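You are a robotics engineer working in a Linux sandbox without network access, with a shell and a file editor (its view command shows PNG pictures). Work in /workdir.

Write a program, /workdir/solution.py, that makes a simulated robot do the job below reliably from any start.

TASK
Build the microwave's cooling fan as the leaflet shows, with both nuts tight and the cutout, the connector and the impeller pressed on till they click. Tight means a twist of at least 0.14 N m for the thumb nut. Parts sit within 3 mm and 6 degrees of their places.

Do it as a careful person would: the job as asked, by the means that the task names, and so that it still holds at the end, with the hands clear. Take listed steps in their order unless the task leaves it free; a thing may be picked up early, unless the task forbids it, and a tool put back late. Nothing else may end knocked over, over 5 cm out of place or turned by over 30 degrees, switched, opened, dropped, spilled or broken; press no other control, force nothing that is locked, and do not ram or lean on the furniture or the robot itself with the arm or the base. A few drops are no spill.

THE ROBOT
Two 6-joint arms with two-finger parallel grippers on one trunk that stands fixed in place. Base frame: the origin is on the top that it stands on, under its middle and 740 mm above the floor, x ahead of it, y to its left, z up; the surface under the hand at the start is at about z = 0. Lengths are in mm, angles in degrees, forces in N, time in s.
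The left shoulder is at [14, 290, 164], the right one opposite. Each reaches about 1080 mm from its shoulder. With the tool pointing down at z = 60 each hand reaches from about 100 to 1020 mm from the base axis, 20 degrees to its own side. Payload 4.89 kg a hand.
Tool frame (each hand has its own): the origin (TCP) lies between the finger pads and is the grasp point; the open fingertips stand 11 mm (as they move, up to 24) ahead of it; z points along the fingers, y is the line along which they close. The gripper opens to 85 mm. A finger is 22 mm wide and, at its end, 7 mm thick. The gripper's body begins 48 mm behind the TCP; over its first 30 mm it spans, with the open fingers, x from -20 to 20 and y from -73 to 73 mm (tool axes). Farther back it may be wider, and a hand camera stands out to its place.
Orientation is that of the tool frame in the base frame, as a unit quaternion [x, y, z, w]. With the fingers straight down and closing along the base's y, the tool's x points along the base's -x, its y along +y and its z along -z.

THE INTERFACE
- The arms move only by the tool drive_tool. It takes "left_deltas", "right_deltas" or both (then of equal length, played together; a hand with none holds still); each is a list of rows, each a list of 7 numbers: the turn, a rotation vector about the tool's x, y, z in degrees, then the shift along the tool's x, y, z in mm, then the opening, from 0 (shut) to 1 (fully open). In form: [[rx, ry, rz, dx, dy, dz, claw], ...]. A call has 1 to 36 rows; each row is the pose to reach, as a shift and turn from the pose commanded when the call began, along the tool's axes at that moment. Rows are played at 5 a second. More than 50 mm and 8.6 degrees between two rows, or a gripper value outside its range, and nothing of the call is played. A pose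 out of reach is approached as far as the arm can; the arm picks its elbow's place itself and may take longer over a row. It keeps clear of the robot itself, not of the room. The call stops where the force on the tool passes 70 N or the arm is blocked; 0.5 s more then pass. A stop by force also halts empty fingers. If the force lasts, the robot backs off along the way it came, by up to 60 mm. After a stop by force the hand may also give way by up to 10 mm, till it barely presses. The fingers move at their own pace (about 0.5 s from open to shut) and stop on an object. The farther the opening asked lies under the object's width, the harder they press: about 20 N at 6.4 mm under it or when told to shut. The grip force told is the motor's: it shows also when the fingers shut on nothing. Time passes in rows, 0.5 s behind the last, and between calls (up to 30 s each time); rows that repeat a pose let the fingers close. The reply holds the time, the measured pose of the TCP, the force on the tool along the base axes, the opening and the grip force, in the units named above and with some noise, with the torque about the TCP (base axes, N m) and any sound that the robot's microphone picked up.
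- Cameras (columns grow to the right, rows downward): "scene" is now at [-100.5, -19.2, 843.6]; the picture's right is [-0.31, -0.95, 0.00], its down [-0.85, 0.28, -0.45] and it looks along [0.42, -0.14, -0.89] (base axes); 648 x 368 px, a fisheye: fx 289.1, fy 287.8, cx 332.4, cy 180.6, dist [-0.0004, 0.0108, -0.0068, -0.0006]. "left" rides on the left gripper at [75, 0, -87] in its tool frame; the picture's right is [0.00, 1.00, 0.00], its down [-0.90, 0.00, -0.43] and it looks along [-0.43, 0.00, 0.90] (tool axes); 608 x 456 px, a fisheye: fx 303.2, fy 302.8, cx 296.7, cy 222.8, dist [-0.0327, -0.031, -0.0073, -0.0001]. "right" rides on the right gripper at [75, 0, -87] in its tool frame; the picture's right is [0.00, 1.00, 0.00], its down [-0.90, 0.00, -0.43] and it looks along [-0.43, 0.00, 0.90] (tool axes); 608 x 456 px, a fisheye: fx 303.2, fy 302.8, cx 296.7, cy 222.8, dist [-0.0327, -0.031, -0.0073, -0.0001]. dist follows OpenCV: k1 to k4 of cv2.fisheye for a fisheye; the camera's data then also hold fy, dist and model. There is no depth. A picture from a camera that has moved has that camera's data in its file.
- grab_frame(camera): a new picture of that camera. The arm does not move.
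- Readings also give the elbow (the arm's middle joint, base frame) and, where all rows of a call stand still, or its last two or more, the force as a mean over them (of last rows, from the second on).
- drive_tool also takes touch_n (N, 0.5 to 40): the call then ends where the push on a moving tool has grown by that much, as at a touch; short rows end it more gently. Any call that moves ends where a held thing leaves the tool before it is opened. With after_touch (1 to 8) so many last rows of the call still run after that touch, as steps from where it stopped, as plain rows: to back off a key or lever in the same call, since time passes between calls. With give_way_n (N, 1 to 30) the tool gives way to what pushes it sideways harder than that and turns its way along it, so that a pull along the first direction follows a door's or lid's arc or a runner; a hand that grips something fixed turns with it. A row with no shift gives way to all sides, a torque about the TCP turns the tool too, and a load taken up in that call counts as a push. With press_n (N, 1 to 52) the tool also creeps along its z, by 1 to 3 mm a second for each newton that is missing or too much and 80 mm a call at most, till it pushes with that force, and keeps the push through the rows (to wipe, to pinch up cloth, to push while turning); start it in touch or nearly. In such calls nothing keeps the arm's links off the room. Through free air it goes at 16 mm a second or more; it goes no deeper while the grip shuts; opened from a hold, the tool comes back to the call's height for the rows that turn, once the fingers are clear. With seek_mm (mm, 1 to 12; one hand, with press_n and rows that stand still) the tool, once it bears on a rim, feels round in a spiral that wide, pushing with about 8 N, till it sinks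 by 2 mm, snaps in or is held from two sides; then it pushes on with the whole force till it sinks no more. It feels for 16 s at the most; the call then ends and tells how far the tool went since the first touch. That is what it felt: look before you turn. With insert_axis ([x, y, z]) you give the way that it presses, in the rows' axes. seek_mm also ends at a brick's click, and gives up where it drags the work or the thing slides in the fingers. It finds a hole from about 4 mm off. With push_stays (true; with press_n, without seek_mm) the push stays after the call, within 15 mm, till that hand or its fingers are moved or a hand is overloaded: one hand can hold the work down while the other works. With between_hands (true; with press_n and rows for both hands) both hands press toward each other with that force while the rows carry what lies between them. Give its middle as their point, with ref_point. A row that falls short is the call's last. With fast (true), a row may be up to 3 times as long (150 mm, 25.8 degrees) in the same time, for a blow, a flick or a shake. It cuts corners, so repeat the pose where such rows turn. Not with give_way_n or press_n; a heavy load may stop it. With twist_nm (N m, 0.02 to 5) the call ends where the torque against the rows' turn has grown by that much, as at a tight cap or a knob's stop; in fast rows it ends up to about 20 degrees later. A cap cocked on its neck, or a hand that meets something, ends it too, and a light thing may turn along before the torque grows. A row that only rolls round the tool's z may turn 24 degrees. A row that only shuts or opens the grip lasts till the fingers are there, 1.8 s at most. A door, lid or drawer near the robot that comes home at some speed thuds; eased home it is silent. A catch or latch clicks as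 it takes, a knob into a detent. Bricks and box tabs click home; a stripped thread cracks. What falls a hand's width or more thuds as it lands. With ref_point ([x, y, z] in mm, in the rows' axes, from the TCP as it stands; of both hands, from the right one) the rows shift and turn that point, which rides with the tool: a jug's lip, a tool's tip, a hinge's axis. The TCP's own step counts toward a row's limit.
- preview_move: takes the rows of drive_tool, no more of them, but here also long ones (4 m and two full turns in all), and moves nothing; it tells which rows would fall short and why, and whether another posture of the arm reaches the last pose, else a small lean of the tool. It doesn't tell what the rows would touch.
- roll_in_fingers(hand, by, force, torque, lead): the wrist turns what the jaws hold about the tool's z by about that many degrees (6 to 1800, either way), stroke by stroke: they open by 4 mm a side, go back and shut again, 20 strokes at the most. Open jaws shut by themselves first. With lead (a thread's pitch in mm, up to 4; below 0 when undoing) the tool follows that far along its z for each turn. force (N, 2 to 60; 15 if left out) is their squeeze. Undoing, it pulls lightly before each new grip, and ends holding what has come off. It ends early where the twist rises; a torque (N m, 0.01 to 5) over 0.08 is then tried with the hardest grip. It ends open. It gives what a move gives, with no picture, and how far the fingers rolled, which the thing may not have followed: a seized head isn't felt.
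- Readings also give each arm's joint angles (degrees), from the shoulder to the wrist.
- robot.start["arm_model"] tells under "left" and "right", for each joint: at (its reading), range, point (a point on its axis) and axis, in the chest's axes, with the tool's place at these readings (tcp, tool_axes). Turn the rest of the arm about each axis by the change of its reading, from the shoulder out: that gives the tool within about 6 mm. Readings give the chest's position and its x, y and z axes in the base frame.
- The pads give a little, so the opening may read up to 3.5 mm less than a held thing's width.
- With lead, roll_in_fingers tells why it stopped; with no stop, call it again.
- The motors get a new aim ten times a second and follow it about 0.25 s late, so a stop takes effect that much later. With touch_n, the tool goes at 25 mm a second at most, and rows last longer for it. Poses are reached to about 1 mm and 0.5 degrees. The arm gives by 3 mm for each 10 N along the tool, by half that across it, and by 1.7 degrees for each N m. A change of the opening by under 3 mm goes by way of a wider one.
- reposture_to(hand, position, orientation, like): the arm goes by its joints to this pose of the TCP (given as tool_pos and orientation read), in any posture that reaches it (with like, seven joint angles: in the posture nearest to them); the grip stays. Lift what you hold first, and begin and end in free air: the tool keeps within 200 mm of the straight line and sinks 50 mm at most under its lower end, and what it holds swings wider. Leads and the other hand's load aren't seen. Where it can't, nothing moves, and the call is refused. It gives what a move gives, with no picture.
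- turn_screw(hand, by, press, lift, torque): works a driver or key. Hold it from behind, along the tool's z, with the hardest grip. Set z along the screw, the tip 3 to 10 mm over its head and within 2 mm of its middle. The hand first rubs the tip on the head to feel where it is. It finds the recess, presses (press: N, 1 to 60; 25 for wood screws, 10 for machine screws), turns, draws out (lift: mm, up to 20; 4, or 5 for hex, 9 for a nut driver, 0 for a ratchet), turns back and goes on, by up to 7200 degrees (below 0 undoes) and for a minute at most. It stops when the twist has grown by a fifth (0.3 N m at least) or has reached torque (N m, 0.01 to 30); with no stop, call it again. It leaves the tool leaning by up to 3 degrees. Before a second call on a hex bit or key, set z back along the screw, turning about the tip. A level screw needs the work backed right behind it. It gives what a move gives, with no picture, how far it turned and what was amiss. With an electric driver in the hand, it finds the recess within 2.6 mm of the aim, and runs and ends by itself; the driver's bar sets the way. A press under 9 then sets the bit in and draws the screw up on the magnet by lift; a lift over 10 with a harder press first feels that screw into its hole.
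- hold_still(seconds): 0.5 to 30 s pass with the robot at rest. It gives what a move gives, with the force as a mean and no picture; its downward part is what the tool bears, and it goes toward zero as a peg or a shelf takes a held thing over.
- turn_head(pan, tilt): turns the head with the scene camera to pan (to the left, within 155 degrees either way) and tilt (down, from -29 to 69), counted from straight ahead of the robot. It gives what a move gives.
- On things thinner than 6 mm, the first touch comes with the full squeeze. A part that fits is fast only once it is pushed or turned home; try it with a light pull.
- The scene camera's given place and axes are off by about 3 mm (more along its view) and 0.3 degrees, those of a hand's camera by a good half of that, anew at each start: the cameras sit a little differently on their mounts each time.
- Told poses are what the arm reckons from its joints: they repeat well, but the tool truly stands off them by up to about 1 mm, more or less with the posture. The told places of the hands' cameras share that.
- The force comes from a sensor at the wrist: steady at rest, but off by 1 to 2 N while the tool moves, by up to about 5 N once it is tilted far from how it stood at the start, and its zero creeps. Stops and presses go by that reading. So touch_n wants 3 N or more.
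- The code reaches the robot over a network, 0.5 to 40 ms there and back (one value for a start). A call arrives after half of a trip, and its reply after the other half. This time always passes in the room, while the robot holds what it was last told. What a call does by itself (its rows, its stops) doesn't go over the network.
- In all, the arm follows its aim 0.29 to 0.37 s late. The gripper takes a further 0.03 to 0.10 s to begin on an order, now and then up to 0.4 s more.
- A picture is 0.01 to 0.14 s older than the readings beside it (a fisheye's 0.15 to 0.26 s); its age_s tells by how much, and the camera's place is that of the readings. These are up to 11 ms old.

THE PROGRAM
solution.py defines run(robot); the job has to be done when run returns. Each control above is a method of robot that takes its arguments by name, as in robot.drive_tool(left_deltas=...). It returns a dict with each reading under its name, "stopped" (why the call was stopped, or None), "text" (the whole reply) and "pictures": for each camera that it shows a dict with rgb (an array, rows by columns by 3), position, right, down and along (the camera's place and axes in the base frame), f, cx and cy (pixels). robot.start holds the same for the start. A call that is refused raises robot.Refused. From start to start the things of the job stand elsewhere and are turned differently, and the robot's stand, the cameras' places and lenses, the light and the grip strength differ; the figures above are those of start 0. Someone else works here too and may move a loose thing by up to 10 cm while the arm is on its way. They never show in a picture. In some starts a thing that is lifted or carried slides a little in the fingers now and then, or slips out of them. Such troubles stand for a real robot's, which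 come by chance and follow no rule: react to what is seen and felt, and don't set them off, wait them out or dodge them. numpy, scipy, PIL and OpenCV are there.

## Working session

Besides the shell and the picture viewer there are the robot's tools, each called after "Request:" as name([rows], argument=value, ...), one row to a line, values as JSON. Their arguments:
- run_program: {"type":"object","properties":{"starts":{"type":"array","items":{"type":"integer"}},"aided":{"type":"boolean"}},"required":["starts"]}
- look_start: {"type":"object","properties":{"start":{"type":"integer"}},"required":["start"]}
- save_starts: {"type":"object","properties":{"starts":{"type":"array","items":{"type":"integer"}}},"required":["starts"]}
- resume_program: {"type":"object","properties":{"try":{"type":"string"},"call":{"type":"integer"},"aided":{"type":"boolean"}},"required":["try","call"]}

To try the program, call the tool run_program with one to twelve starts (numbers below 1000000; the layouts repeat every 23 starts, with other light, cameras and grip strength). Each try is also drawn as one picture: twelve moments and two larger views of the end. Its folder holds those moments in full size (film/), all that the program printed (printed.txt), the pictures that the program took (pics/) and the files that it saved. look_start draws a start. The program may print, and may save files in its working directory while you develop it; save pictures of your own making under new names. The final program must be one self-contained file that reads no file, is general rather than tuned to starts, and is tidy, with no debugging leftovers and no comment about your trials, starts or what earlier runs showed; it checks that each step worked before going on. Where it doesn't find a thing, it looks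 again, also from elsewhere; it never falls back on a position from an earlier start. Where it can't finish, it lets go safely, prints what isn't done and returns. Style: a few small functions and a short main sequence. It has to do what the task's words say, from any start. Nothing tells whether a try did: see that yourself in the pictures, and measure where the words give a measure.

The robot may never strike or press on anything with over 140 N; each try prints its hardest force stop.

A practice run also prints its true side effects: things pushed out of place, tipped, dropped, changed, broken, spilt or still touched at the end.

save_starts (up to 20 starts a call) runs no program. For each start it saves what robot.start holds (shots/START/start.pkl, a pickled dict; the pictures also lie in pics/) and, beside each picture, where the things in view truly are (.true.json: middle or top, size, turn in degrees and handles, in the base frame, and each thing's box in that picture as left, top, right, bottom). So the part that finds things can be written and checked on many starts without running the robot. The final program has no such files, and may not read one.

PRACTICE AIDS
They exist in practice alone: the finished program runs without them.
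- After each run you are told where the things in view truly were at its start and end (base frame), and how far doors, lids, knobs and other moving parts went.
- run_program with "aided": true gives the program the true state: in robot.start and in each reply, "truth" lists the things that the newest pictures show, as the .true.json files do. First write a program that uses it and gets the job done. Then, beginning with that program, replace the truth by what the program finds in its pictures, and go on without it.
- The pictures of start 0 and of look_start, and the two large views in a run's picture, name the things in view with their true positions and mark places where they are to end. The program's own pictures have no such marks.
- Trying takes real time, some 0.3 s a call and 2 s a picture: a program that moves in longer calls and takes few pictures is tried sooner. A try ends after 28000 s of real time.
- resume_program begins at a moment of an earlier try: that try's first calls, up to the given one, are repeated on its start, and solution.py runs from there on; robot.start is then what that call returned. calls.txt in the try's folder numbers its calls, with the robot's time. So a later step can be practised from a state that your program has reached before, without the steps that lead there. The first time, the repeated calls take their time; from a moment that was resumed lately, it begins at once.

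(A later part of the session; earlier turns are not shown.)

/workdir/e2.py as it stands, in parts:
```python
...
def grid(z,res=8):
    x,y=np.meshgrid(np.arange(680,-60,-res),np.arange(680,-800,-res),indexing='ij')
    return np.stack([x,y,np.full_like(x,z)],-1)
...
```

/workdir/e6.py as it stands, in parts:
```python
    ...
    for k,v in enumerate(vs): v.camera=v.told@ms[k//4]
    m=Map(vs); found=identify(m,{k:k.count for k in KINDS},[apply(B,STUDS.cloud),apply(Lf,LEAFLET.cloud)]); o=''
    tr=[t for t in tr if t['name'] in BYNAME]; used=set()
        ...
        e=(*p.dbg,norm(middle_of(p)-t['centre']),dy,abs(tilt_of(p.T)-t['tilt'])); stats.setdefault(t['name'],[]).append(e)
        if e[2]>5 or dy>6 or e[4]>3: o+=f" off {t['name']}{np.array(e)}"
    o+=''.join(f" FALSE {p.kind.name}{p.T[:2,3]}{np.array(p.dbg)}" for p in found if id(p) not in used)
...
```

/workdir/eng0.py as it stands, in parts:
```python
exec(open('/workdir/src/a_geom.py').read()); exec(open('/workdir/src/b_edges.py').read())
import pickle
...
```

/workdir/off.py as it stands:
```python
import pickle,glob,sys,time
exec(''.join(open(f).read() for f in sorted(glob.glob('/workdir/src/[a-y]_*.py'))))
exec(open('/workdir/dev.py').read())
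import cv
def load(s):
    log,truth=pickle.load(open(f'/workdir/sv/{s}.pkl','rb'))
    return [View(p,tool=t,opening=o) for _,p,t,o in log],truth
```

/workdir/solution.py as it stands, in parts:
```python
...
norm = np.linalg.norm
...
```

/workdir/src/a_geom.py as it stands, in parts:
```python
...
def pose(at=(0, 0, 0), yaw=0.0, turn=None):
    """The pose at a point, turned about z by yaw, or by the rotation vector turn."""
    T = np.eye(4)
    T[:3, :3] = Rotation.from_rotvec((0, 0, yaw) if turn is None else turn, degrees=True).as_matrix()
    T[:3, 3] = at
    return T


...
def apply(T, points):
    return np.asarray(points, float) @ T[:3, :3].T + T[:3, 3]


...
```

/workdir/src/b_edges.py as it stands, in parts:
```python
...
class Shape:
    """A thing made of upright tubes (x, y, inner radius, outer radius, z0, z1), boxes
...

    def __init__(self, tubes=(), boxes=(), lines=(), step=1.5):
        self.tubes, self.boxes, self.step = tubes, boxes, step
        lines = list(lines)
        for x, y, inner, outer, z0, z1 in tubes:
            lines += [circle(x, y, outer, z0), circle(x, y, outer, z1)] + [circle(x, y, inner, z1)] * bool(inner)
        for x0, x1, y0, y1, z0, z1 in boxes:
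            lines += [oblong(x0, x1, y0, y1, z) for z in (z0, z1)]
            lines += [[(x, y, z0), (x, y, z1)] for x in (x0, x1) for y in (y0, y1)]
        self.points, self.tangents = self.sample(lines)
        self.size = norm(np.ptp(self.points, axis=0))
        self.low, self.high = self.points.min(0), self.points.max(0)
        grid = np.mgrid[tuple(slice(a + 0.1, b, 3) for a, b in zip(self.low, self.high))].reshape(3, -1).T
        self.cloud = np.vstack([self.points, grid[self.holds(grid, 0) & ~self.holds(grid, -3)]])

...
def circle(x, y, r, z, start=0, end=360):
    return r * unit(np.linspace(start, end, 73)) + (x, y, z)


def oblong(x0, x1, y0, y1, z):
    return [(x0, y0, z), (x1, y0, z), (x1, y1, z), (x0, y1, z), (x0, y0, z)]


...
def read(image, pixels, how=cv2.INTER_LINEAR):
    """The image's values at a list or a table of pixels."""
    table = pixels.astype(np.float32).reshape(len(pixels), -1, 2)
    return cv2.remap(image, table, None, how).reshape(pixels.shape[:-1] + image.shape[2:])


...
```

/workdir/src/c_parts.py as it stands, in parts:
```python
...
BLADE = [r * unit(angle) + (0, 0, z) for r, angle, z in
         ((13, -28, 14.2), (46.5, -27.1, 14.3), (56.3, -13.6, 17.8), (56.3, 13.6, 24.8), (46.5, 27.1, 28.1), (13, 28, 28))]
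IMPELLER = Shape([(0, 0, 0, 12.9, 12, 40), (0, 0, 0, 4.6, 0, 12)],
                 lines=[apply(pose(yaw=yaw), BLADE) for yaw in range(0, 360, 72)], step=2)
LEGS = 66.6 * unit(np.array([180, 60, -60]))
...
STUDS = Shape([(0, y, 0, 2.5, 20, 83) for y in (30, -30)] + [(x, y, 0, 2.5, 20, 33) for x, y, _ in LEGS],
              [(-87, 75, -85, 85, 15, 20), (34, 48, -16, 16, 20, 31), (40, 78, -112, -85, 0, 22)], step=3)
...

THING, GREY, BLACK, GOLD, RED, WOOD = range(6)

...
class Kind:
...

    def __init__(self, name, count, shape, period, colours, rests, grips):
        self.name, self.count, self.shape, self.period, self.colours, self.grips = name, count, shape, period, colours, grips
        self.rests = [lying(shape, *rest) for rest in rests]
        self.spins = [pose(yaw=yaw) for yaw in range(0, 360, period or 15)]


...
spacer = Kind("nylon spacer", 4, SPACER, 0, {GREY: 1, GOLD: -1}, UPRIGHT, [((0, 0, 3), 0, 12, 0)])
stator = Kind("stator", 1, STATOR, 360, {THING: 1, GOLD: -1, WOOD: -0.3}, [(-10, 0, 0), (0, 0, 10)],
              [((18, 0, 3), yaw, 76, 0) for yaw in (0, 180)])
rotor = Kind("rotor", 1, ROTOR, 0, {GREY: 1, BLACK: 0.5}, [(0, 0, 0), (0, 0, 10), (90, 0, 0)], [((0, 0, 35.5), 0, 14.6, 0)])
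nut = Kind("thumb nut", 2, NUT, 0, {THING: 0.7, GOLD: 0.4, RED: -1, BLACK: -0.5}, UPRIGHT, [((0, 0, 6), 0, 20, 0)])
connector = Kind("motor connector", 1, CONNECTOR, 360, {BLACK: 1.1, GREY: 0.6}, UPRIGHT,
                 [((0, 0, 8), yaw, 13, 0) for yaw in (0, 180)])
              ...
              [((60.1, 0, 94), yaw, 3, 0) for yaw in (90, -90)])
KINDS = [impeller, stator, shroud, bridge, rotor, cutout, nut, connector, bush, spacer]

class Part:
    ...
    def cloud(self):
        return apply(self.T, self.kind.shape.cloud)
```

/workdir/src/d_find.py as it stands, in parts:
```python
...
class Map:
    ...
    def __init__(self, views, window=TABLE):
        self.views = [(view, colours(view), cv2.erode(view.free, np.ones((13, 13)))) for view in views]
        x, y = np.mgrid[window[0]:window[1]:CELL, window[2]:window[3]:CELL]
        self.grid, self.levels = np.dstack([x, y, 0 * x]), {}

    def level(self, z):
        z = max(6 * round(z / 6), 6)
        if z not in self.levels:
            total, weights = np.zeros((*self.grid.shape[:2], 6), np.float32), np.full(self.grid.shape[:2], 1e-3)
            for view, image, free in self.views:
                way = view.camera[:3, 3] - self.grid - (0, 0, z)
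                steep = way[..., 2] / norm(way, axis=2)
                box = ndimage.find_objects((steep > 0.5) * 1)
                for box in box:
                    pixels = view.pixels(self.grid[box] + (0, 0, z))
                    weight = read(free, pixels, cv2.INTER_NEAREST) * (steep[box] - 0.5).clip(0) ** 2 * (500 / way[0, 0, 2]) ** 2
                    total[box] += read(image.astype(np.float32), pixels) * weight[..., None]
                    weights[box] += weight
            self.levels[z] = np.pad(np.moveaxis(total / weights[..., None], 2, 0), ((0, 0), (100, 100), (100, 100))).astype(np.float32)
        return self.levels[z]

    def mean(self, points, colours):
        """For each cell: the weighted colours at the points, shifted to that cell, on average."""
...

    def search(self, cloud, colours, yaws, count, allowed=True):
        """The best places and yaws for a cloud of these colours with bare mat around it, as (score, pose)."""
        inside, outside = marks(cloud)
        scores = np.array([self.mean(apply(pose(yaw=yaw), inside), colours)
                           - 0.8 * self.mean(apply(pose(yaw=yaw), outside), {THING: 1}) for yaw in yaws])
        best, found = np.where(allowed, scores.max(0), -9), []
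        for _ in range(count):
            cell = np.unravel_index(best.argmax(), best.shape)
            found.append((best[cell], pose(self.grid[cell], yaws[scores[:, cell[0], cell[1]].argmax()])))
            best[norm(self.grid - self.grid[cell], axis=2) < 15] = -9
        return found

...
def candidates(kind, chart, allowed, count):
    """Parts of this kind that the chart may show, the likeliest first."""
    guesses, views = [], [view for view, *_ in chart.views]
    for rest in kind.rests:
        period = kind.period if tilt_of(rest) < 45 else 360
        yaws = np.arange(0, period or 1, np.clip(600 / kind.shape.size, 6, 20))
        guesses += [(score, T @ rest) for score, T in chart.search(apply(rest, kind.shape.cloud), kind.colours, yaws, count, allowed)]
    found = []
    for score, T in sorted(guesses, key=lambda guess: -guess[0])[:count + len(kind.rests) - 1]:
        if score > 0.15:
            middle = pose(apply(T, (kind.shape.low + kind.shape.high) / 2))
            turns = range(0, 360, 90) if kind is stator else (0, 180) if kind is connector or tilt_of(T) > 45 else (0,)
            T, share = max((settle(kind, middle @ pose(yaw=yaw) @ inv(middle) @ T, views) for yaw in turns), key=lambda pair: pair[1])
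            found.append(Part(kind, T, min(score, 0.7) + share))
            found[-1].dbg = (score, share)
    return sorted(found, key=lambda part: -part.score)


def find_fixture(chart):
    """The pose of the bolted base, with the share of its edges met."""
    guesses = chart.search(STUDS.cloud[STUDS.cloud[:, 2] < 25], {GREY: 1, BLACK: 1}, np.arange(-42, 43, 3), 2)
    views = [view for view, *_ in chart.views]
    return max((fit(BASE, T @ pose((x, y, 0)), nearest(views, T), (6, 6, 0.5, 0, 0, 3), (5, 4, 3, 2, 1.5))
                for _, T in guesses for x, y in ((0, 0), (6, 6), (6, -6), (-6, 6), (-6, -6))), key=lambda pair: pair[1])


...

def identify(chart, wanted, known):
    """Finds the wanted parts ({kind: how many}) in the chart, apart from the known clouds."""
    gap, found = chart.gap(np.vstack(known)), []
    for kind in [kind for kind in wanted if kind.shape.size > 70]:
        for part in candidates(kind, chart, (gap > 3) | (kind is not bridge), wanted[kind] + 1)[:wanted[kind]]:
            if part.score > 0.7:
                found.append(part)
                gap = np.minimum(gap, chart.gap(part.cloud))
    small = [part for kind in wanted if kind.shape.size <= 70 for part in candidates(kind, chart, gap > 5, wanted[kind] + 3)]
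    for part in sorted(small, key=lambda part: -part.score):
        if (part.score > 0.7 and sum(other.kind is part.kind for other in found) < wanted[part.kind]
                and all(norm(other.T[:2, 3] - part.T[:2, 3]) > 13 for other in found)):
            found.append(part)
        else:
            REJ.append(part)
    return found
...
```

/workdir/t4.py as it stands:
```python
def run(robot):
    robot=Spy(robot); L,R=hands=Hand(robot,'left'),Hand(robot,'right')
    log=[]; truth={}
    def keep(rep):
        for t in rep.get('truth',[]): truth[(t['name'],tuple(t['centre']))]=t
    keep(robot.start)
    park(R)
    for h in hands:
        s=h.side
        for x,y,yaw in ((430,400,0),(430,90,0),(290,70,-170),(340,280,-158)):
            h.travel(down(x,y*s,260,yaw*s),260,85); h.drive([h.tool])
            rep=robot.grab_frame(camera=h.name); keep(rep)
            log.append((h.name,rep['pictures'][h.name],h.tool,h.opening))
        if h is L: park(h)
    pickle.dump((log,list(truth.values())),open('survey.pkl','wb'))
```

View /workdir/v/a.png

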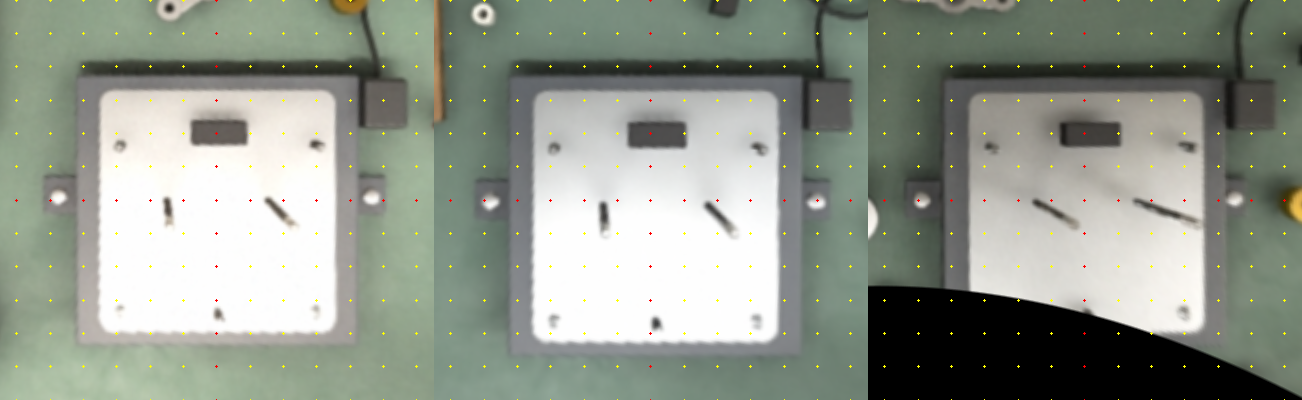

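```bash
cd /workdir; python3 - <<'EOF'
s=open('src/c_parts.py').read()
a=s.index('STUDS ='); b=s.index('THING, GREY')
s=s[:a]+'''FIXTURE = Shape([(0, y, 0, 2.5, 20, 83) for y in (30, -30)] + [(x, y, 0, 2.5, 20, 33) for x, y, _ in LEGS],
                [(-87, 75, -85, 85, 15, 20), (34, 48, -16, 16, 20, 31), (44, 75, -115, -85, 0, 21), (-13, 13, -107, 107, 4, 9)],
                [oblong(-87, 75, -85, 85, z) for z in (0, 5, 10)], step=3)
LEAFLET = Shape(lines=[[(s / 2, -218, s * 0.866), (s / 2, 218, s * 0.866)] for s in range(0, 310, 6)], step=6)
POST = Shape(lines=[circle(0, 0, 1, z) for z in range(0, 200, 5)], step=0.07)

'''+s[b:]
s=s.replace('''lines=[apply(pose(yaw=yaw), BLADE) for yaw in range(0, 360, 72)], step=2)''','''lines=[apply(pose(yaw=yaw), BLADE) for yaw in range(0, 360, 72)], step=2,
                 sheets=[np.linspace(*apply(pose(yaw=yaw), [a, b]), 12) for yaw in range(0, 360, 72) for k in (0, 1)
                         for a, b in np.linspace((BLADE[k], BLADE[5 - k]), (BLADE[k + 1], BLADE[4 - k]), 10 - 7 * k)])''')
s=s.replace('''    def __init__(self, name, count, shape, period, colours, rests, grips):
''','''    def __init__(self, name, count, shape, period, colours, rests, grips, red=()):
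        self.red = np.reshape(red, (-1, 3))
''')
s=s.replace('''{THING: 1, GOLD: -1, WOOD: -0.3}, [(-10, 0, 0), (0, 0, 10)],
              [((18, 0, 3), yaw, 76, 0) for yaw in (0, 180)])''','''{THING: 0.7, GOLD: -1, WOOD: -0.3}, [(-10, 0, 0), (0, 0, 10)],
              [((18, 0, 3), yaw, 76, 0) for yaw in (0, 180)], red=[(x, y, 26) for x in (31, 41, 51) for y in (4, 19)])''')
s=s.replace('{BLACK: 1.1, GREY: 0.6}','{BLACK: 1.1, GREY: 0.8}')
s=s.replace('KINDS = [impeller, stator, shroud, bridge, rotor,','KINDS = [impeller, stator, shroud, bridge, rotor,')
open('src/c_parts.py','w').write(s)
s=open('src/b_edges.py').read()
s=s.replace('lines=(), step=1.5):','lines=(), step=1.5, sheets=()):').replace('np.vstack([self.points, grid[','np.vstack([self.points, *sheets, grid[')
open('src/b_edges.py','w').write(s)
s=open('src/d_find.py').read()
s=s.replace('''    def level(self, z):''','''    def hide(self, cloud):
        """Leaves out the pixels that this cloud covers."""
        for view, _, free in self.views:
            spots = np.zeros_like(free)
            pixels = view.pixels(cloud).astype(int)
            pixels = pixels[((pixels >= 0) & (pixels < free.shape[::-1])).all(1)]
            spots[pixels[:, 1], pixels[:, 0]] = 1
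            size = int(2400 / np.percentile(norm(cloud - view.camera[:3, 3], axis=1), 20)) | 1
            free[cv2.dilate(spots, np.ones((size, size))) > 0] = 0
        self.levels = {}

    def level(self, z):''')
s=s.replace('''    def search(self, cloud, colours, yaws, count, allowed=True):''','''    def search(self, cloud, colours, yaws, count, allowed=True, red=np.zeros((0, 3))):''')
s=s.replace('''                           - 0.8 * self.mean(apply(pose(yaw=yaw), outside), {THING: 1}) for yaw in yaws])''','''                           + self.mean(apply(pose(yaw=yaw), red), {RED: 1})
                           - self.mean(apply(pose(yaw=yaw), outside), {THING: 0.3 if len(red) else 0.8}) for yaw in yaws])''')
s=s.replace('kind.colours, yaws, count, allowed)]','kind.colours, yaws, count, allowed, apply(rest, kind.red))]')
s=s.replace('STUDS.cloud[STUDS.cloud[:, 2] < 25]','FIXTURE.cloud[FIXTURE.cloud[:, 2] < 25]')
a=s.index('def identify')
s=s[:a]+'''def identify(chart, wanted, fixture):
    """Finds the wanted parts ({kind: how many}) in the chart, the large ones first."""
    found, small = [], []
    for kind in KINDS:
        if kind is shroud:
            chart.hide(fixture)
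        if wanted.get(kind) and kind.shape.size < 70:
            small += candidates(kind, chart, True, wanted[kind] + 3)
        elif wanted.get(kind):
            for part in candidates(kind, chart, True, wanted[kind] + 3):
                if part.score > 0.8 and is_new(part, found, wanted):
                    found.append(part)
                    chart.hide(part.cloud)
                else:
                    REJ.append(part)
    for part in sorted(small, key=lambda part: -part.score):
        if part.score > 0.8 and is_new(part, found, wanted):
            found.append(part)
        else:
            REJ.append(part)
    return found


def is_new(part, found, wanted):
    return (sum(other.kind is part.kind for other in found) < wanted[part.kind]
            and all(norm(other.T[:3, 3] - part.T[:3, 3]) > 13 for other in found))
REJ=[]


'''
open('src/d_find.py','w').write(s)
s=open('e6.py').read()
s=s.replace("found=identify(m,{k:k.count for k in KINDS},[apply(B,STUDS.cloud),apply(Lf,LEAFLET.cloud)])","[m.hide(c) for c in (apply(Lf,LEAFLET.cloud),POST.cloud*(76,76,1)+(60,420,0),POST.cloud*(76,76,1)+(60,-420,0),POST.cloud*(55,55,1))]; found=identify(m,{k:k.count for k in KINDS},apply(B,FIXTURE.cloud))")
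s=s.replace("<12]\n","<(15 if p.kind is shroud else 12)]\n").replace("if e[2]>5 or","if e[2]>(13 if p.kind is shroud else 5) or")
open('e6.py','w').write(s)
EOF
(python3 e6.py $(seq 0 11) > /tmp/a.txt &  python3 e6.py $(seq 12 22) > /tmp/b.txt; wait); cat /tmp/a.txt /tmp/b.txt
```

```text
0  off stator[ 1.06  0.61  4.12  0.14 15.45]  bestrej 1.31 16s
1  off impeller[0.9  0.81 6.31 0.   0.42]  bestrej 1.51 16s
2   bestrej 1.43 19s
3  MISS rotor[419.0, 119.0] FALSE rotor[ 625.84 -327.81][0.64 0.3 ]  bestrej 1.49 17s
4   bestrej 1.45 19s
5  off nylon spacer[0.96 0.55 5.21 0.   0.  ]  bestrej 1.48 19s
6   bestrej 1.46 20s
7  MISS nylon spacer[182.0, 431.0] FALSE nylon spacer[ 588.5  -306.39][0.88 0.45]  bestrej 1.46 18s
8  MISS rotor[333.0, 260.0] FALSE rotor[658.66 145.13][0.63 0.35]  bestrej 1.47 24s
9  off rotor[0.78 0.57 9.98 0.   0.  ] off thumb nut[0.96 0.45 5.68 0.   0.  ]  bestrej 1.45 18s
10   bestrej 1.50 16s
11  off rotor[ 0.81  0.44 10.03  0.    0.  ] MISS nylon spacer[92.0, 296.0] FALSE nylon spacer[ 691.52 -389.42][0.87 0.42]  bestrej 1.49 16s
stator           12 min [0.96 0.61] med [1.18 0.78 1.35 0.3  0.64] max [ 4.74  0.8  15.45]
rotor            10 min [0.51 0.42] med [0.74 0.72 1.23 0.   0.  ] max [10.03  0.    1.87]
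bearing bridge   24 min [0.8  0.67] med [0.97 0.74 0.7  0.29 0.  ] max [2.33 0.72 0.  ]
bronze bush      24 min [0.8  0.71] med [1.16 0.91 0.81 0.   0.  ] max [2.15 0.   0.  ]
nylon spacer     46 min [0.68 0.45] med [0.94 0.86 0.78 0.   0.  ] max [5.21 0.   0.  ]
fan shroud       12 min [0.34 0.7 ] med [0.58 0.79 9.95 0.21 0.22] max [11.42  0.57  1.31]
thumb nut        24 min [0.64 0.45] med [1.01 0.88 0.89 0.   0.  ] max [5.68 0.   0.  ]
thermal cutout   12 min [0.99 0.73] med [1.2  0.79 0.56 0.97 0.  ] max [1.98 4.03 0.  ]
motor connector  12 min [0.72 0.63] med [0.88 0.71 0.81 0.94 0.  ] max [1.82 2.74 0.  ]
impeller         12 min [0.47 0.8 ] med [0.79 0.88 2.97 0.   0.5 ] max [6.31 0.   1.41]
12  MISS fan shroud[130.0, -670.0] off thermal cutout[0.94 0.74 1.62 8.88 0.  ]  bestrej 1.43 16s
13  off stator[1.19 0.68 7.26 0.12 1.21] off thermal cutout[ 1.11  0.5   1.53 63.64  0.  ]  bestrej 1.38 16s
14  MISS rotor[234.0, 443.0][rotor [0.73 0.48]][rotor [0.74 0.48]][rotor [0.73 0.44]][rotor [0.79 0.44]] off nylon spacer[0.98 0.65 5.29 0.   0.  ] FALSE rotor[240.27 423.49][0.72 0.62]  bestrej 1.39 19s
15  MISS fan shroud[161.0, -673.0] MISS thumb nut[187.0, -39.0] off thumb nut[0.5  0.46 8.44 0.   0.  ] off motor connector[  0.91   0.77   1.63 179.76   0.  ] FALSE thumb nut[ 687.04 -412.16][0.56 0.44]  bestrej 1.32 16s
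16  off rotor[0.68 0.35 5.48 0.   0.  ] MISS fan shroud[204.0, -591.0] off thermal cutout[ 0.95  0.41  3.43 77.78  0.  ] off motor connector[  0.76   0.48   2.33 162.78   0.  ]  bestrej 1.35 19s
17  MISS fan shroud[207.0, -588.0]  bestrej 1.36 19s
18  MISS fan shroud[229.0, -642.0][motor connector [0.67 0.31]] off impeller[0.7  0.74 5.95 0.   0.13] FALSE fan shroud[ 262.5  -561.07][0.34 0.48]  bestrej 1.45 17s
19  MISS fan shroud[248.0, -594.0]  bestrej 1.48 19s
20  MISS nylon spacer[383.0, -170.0][stator [1.12 0.41]] FALSE nylon spacer[ 563.62 -204.63][0.77 0.38]  bestrej 1.28 23s
21  off rotor[ 0.63  0.47 10.23  0.    0.  ]  bestrej 1.49 22s
22  MISS fan shroud[134.0, -595.0]  bestrej 1.42 16s
stator           11 min [0.94 0.68] med [1.13 0.73 1.82 0.36 0.88] max [7.26 1.21 1.63]
rotor            10 min [0.63 0.35] med [0.76 0.76 1.12 0.   0.  ] max [10.23  0.    0.  ]
bearing bridge   22 min [0.92 0.62] med [0.97 0.74 0.86 0.23 0.  ] max [1.93 0.92 0.  ]
bronze bush      22 min [0.81 0.73] med [1.16 0.9  1.   0.   0.  ] max [2.26 0.   0.  ]
nylon spacer     43 min [0.72 0.5 ] med [0.94 0.84 1.1  0.   0.  ] max [5.29 0.   0.  ]
thumb nut        21 min [0.5  0.46] med [1.02 0.81 1.07 0.   0.  ] max [8.44 0.   0.  ]
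thermal cutout   11 min [0.9  0.41] med [1.09 0.74 1.52 0.67 0.  ] max [ 3.56 77.78  0.  ]
motor connector  11 min [0.72 0.48] med [0.89 0.65 1.2  3.91 0.  ] max [  2.85 179.76   0.  ]
impeller         11 min [0.22 0.72] med [0.71 0.81 2.85 0.   0.32] max [5.95 0.   2.02]
fan shroud       4 min [0.39 0.65] med [ 0.52  0.8  10.11  0.13  0.45] max [10.64  0.46  1.5 ]
```

```bash
cd /workdir; ls; ls src runs; wc -l src/*.py dev.py t3.py t4.py
```

```text
__pycache__
base0.py
cv.py
dev.py
e1.py
e2.py
e3.py
e4.py
e5.py
e6.py
eng0.py
m1.pkl
m1.py
m1b.pkl
m2.py
m3.py
mk.sh
off.py
pf.py
pics
runs
shots
solution.py
src
st
start0
sv
t1.py
t2.py
t3.py
t4.py
tab.py
tab2.py
v
runs:
003_start3
004_start3
005_start3
006_start14
007_start3
008_start3
009_start3
010_start22
011_start0
011_start1
011_start10
011_start11
011_start2
011_start3
011_start4
011_start5
011_start6
011_start7
011_start8
011_start9
012_start12
012_start13
012_start14
012_start15
012_start16
012_start17
012_start18
012_start19
012_start20
012_start21
012_start22

src:
a_geom.py
b_edges.py
c_parts.py
d_find.py
e_hand.py
f_plan.py
   51 src/a_geom.py
  196 src/b_edges.py
   81 src/c_parts.py
  184 src/d_find.py
   99 src/e_hand.py
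   51 src/f_plan.py
   67 dev.py
   78 t3.py
   15 t4.py
  822 total
```

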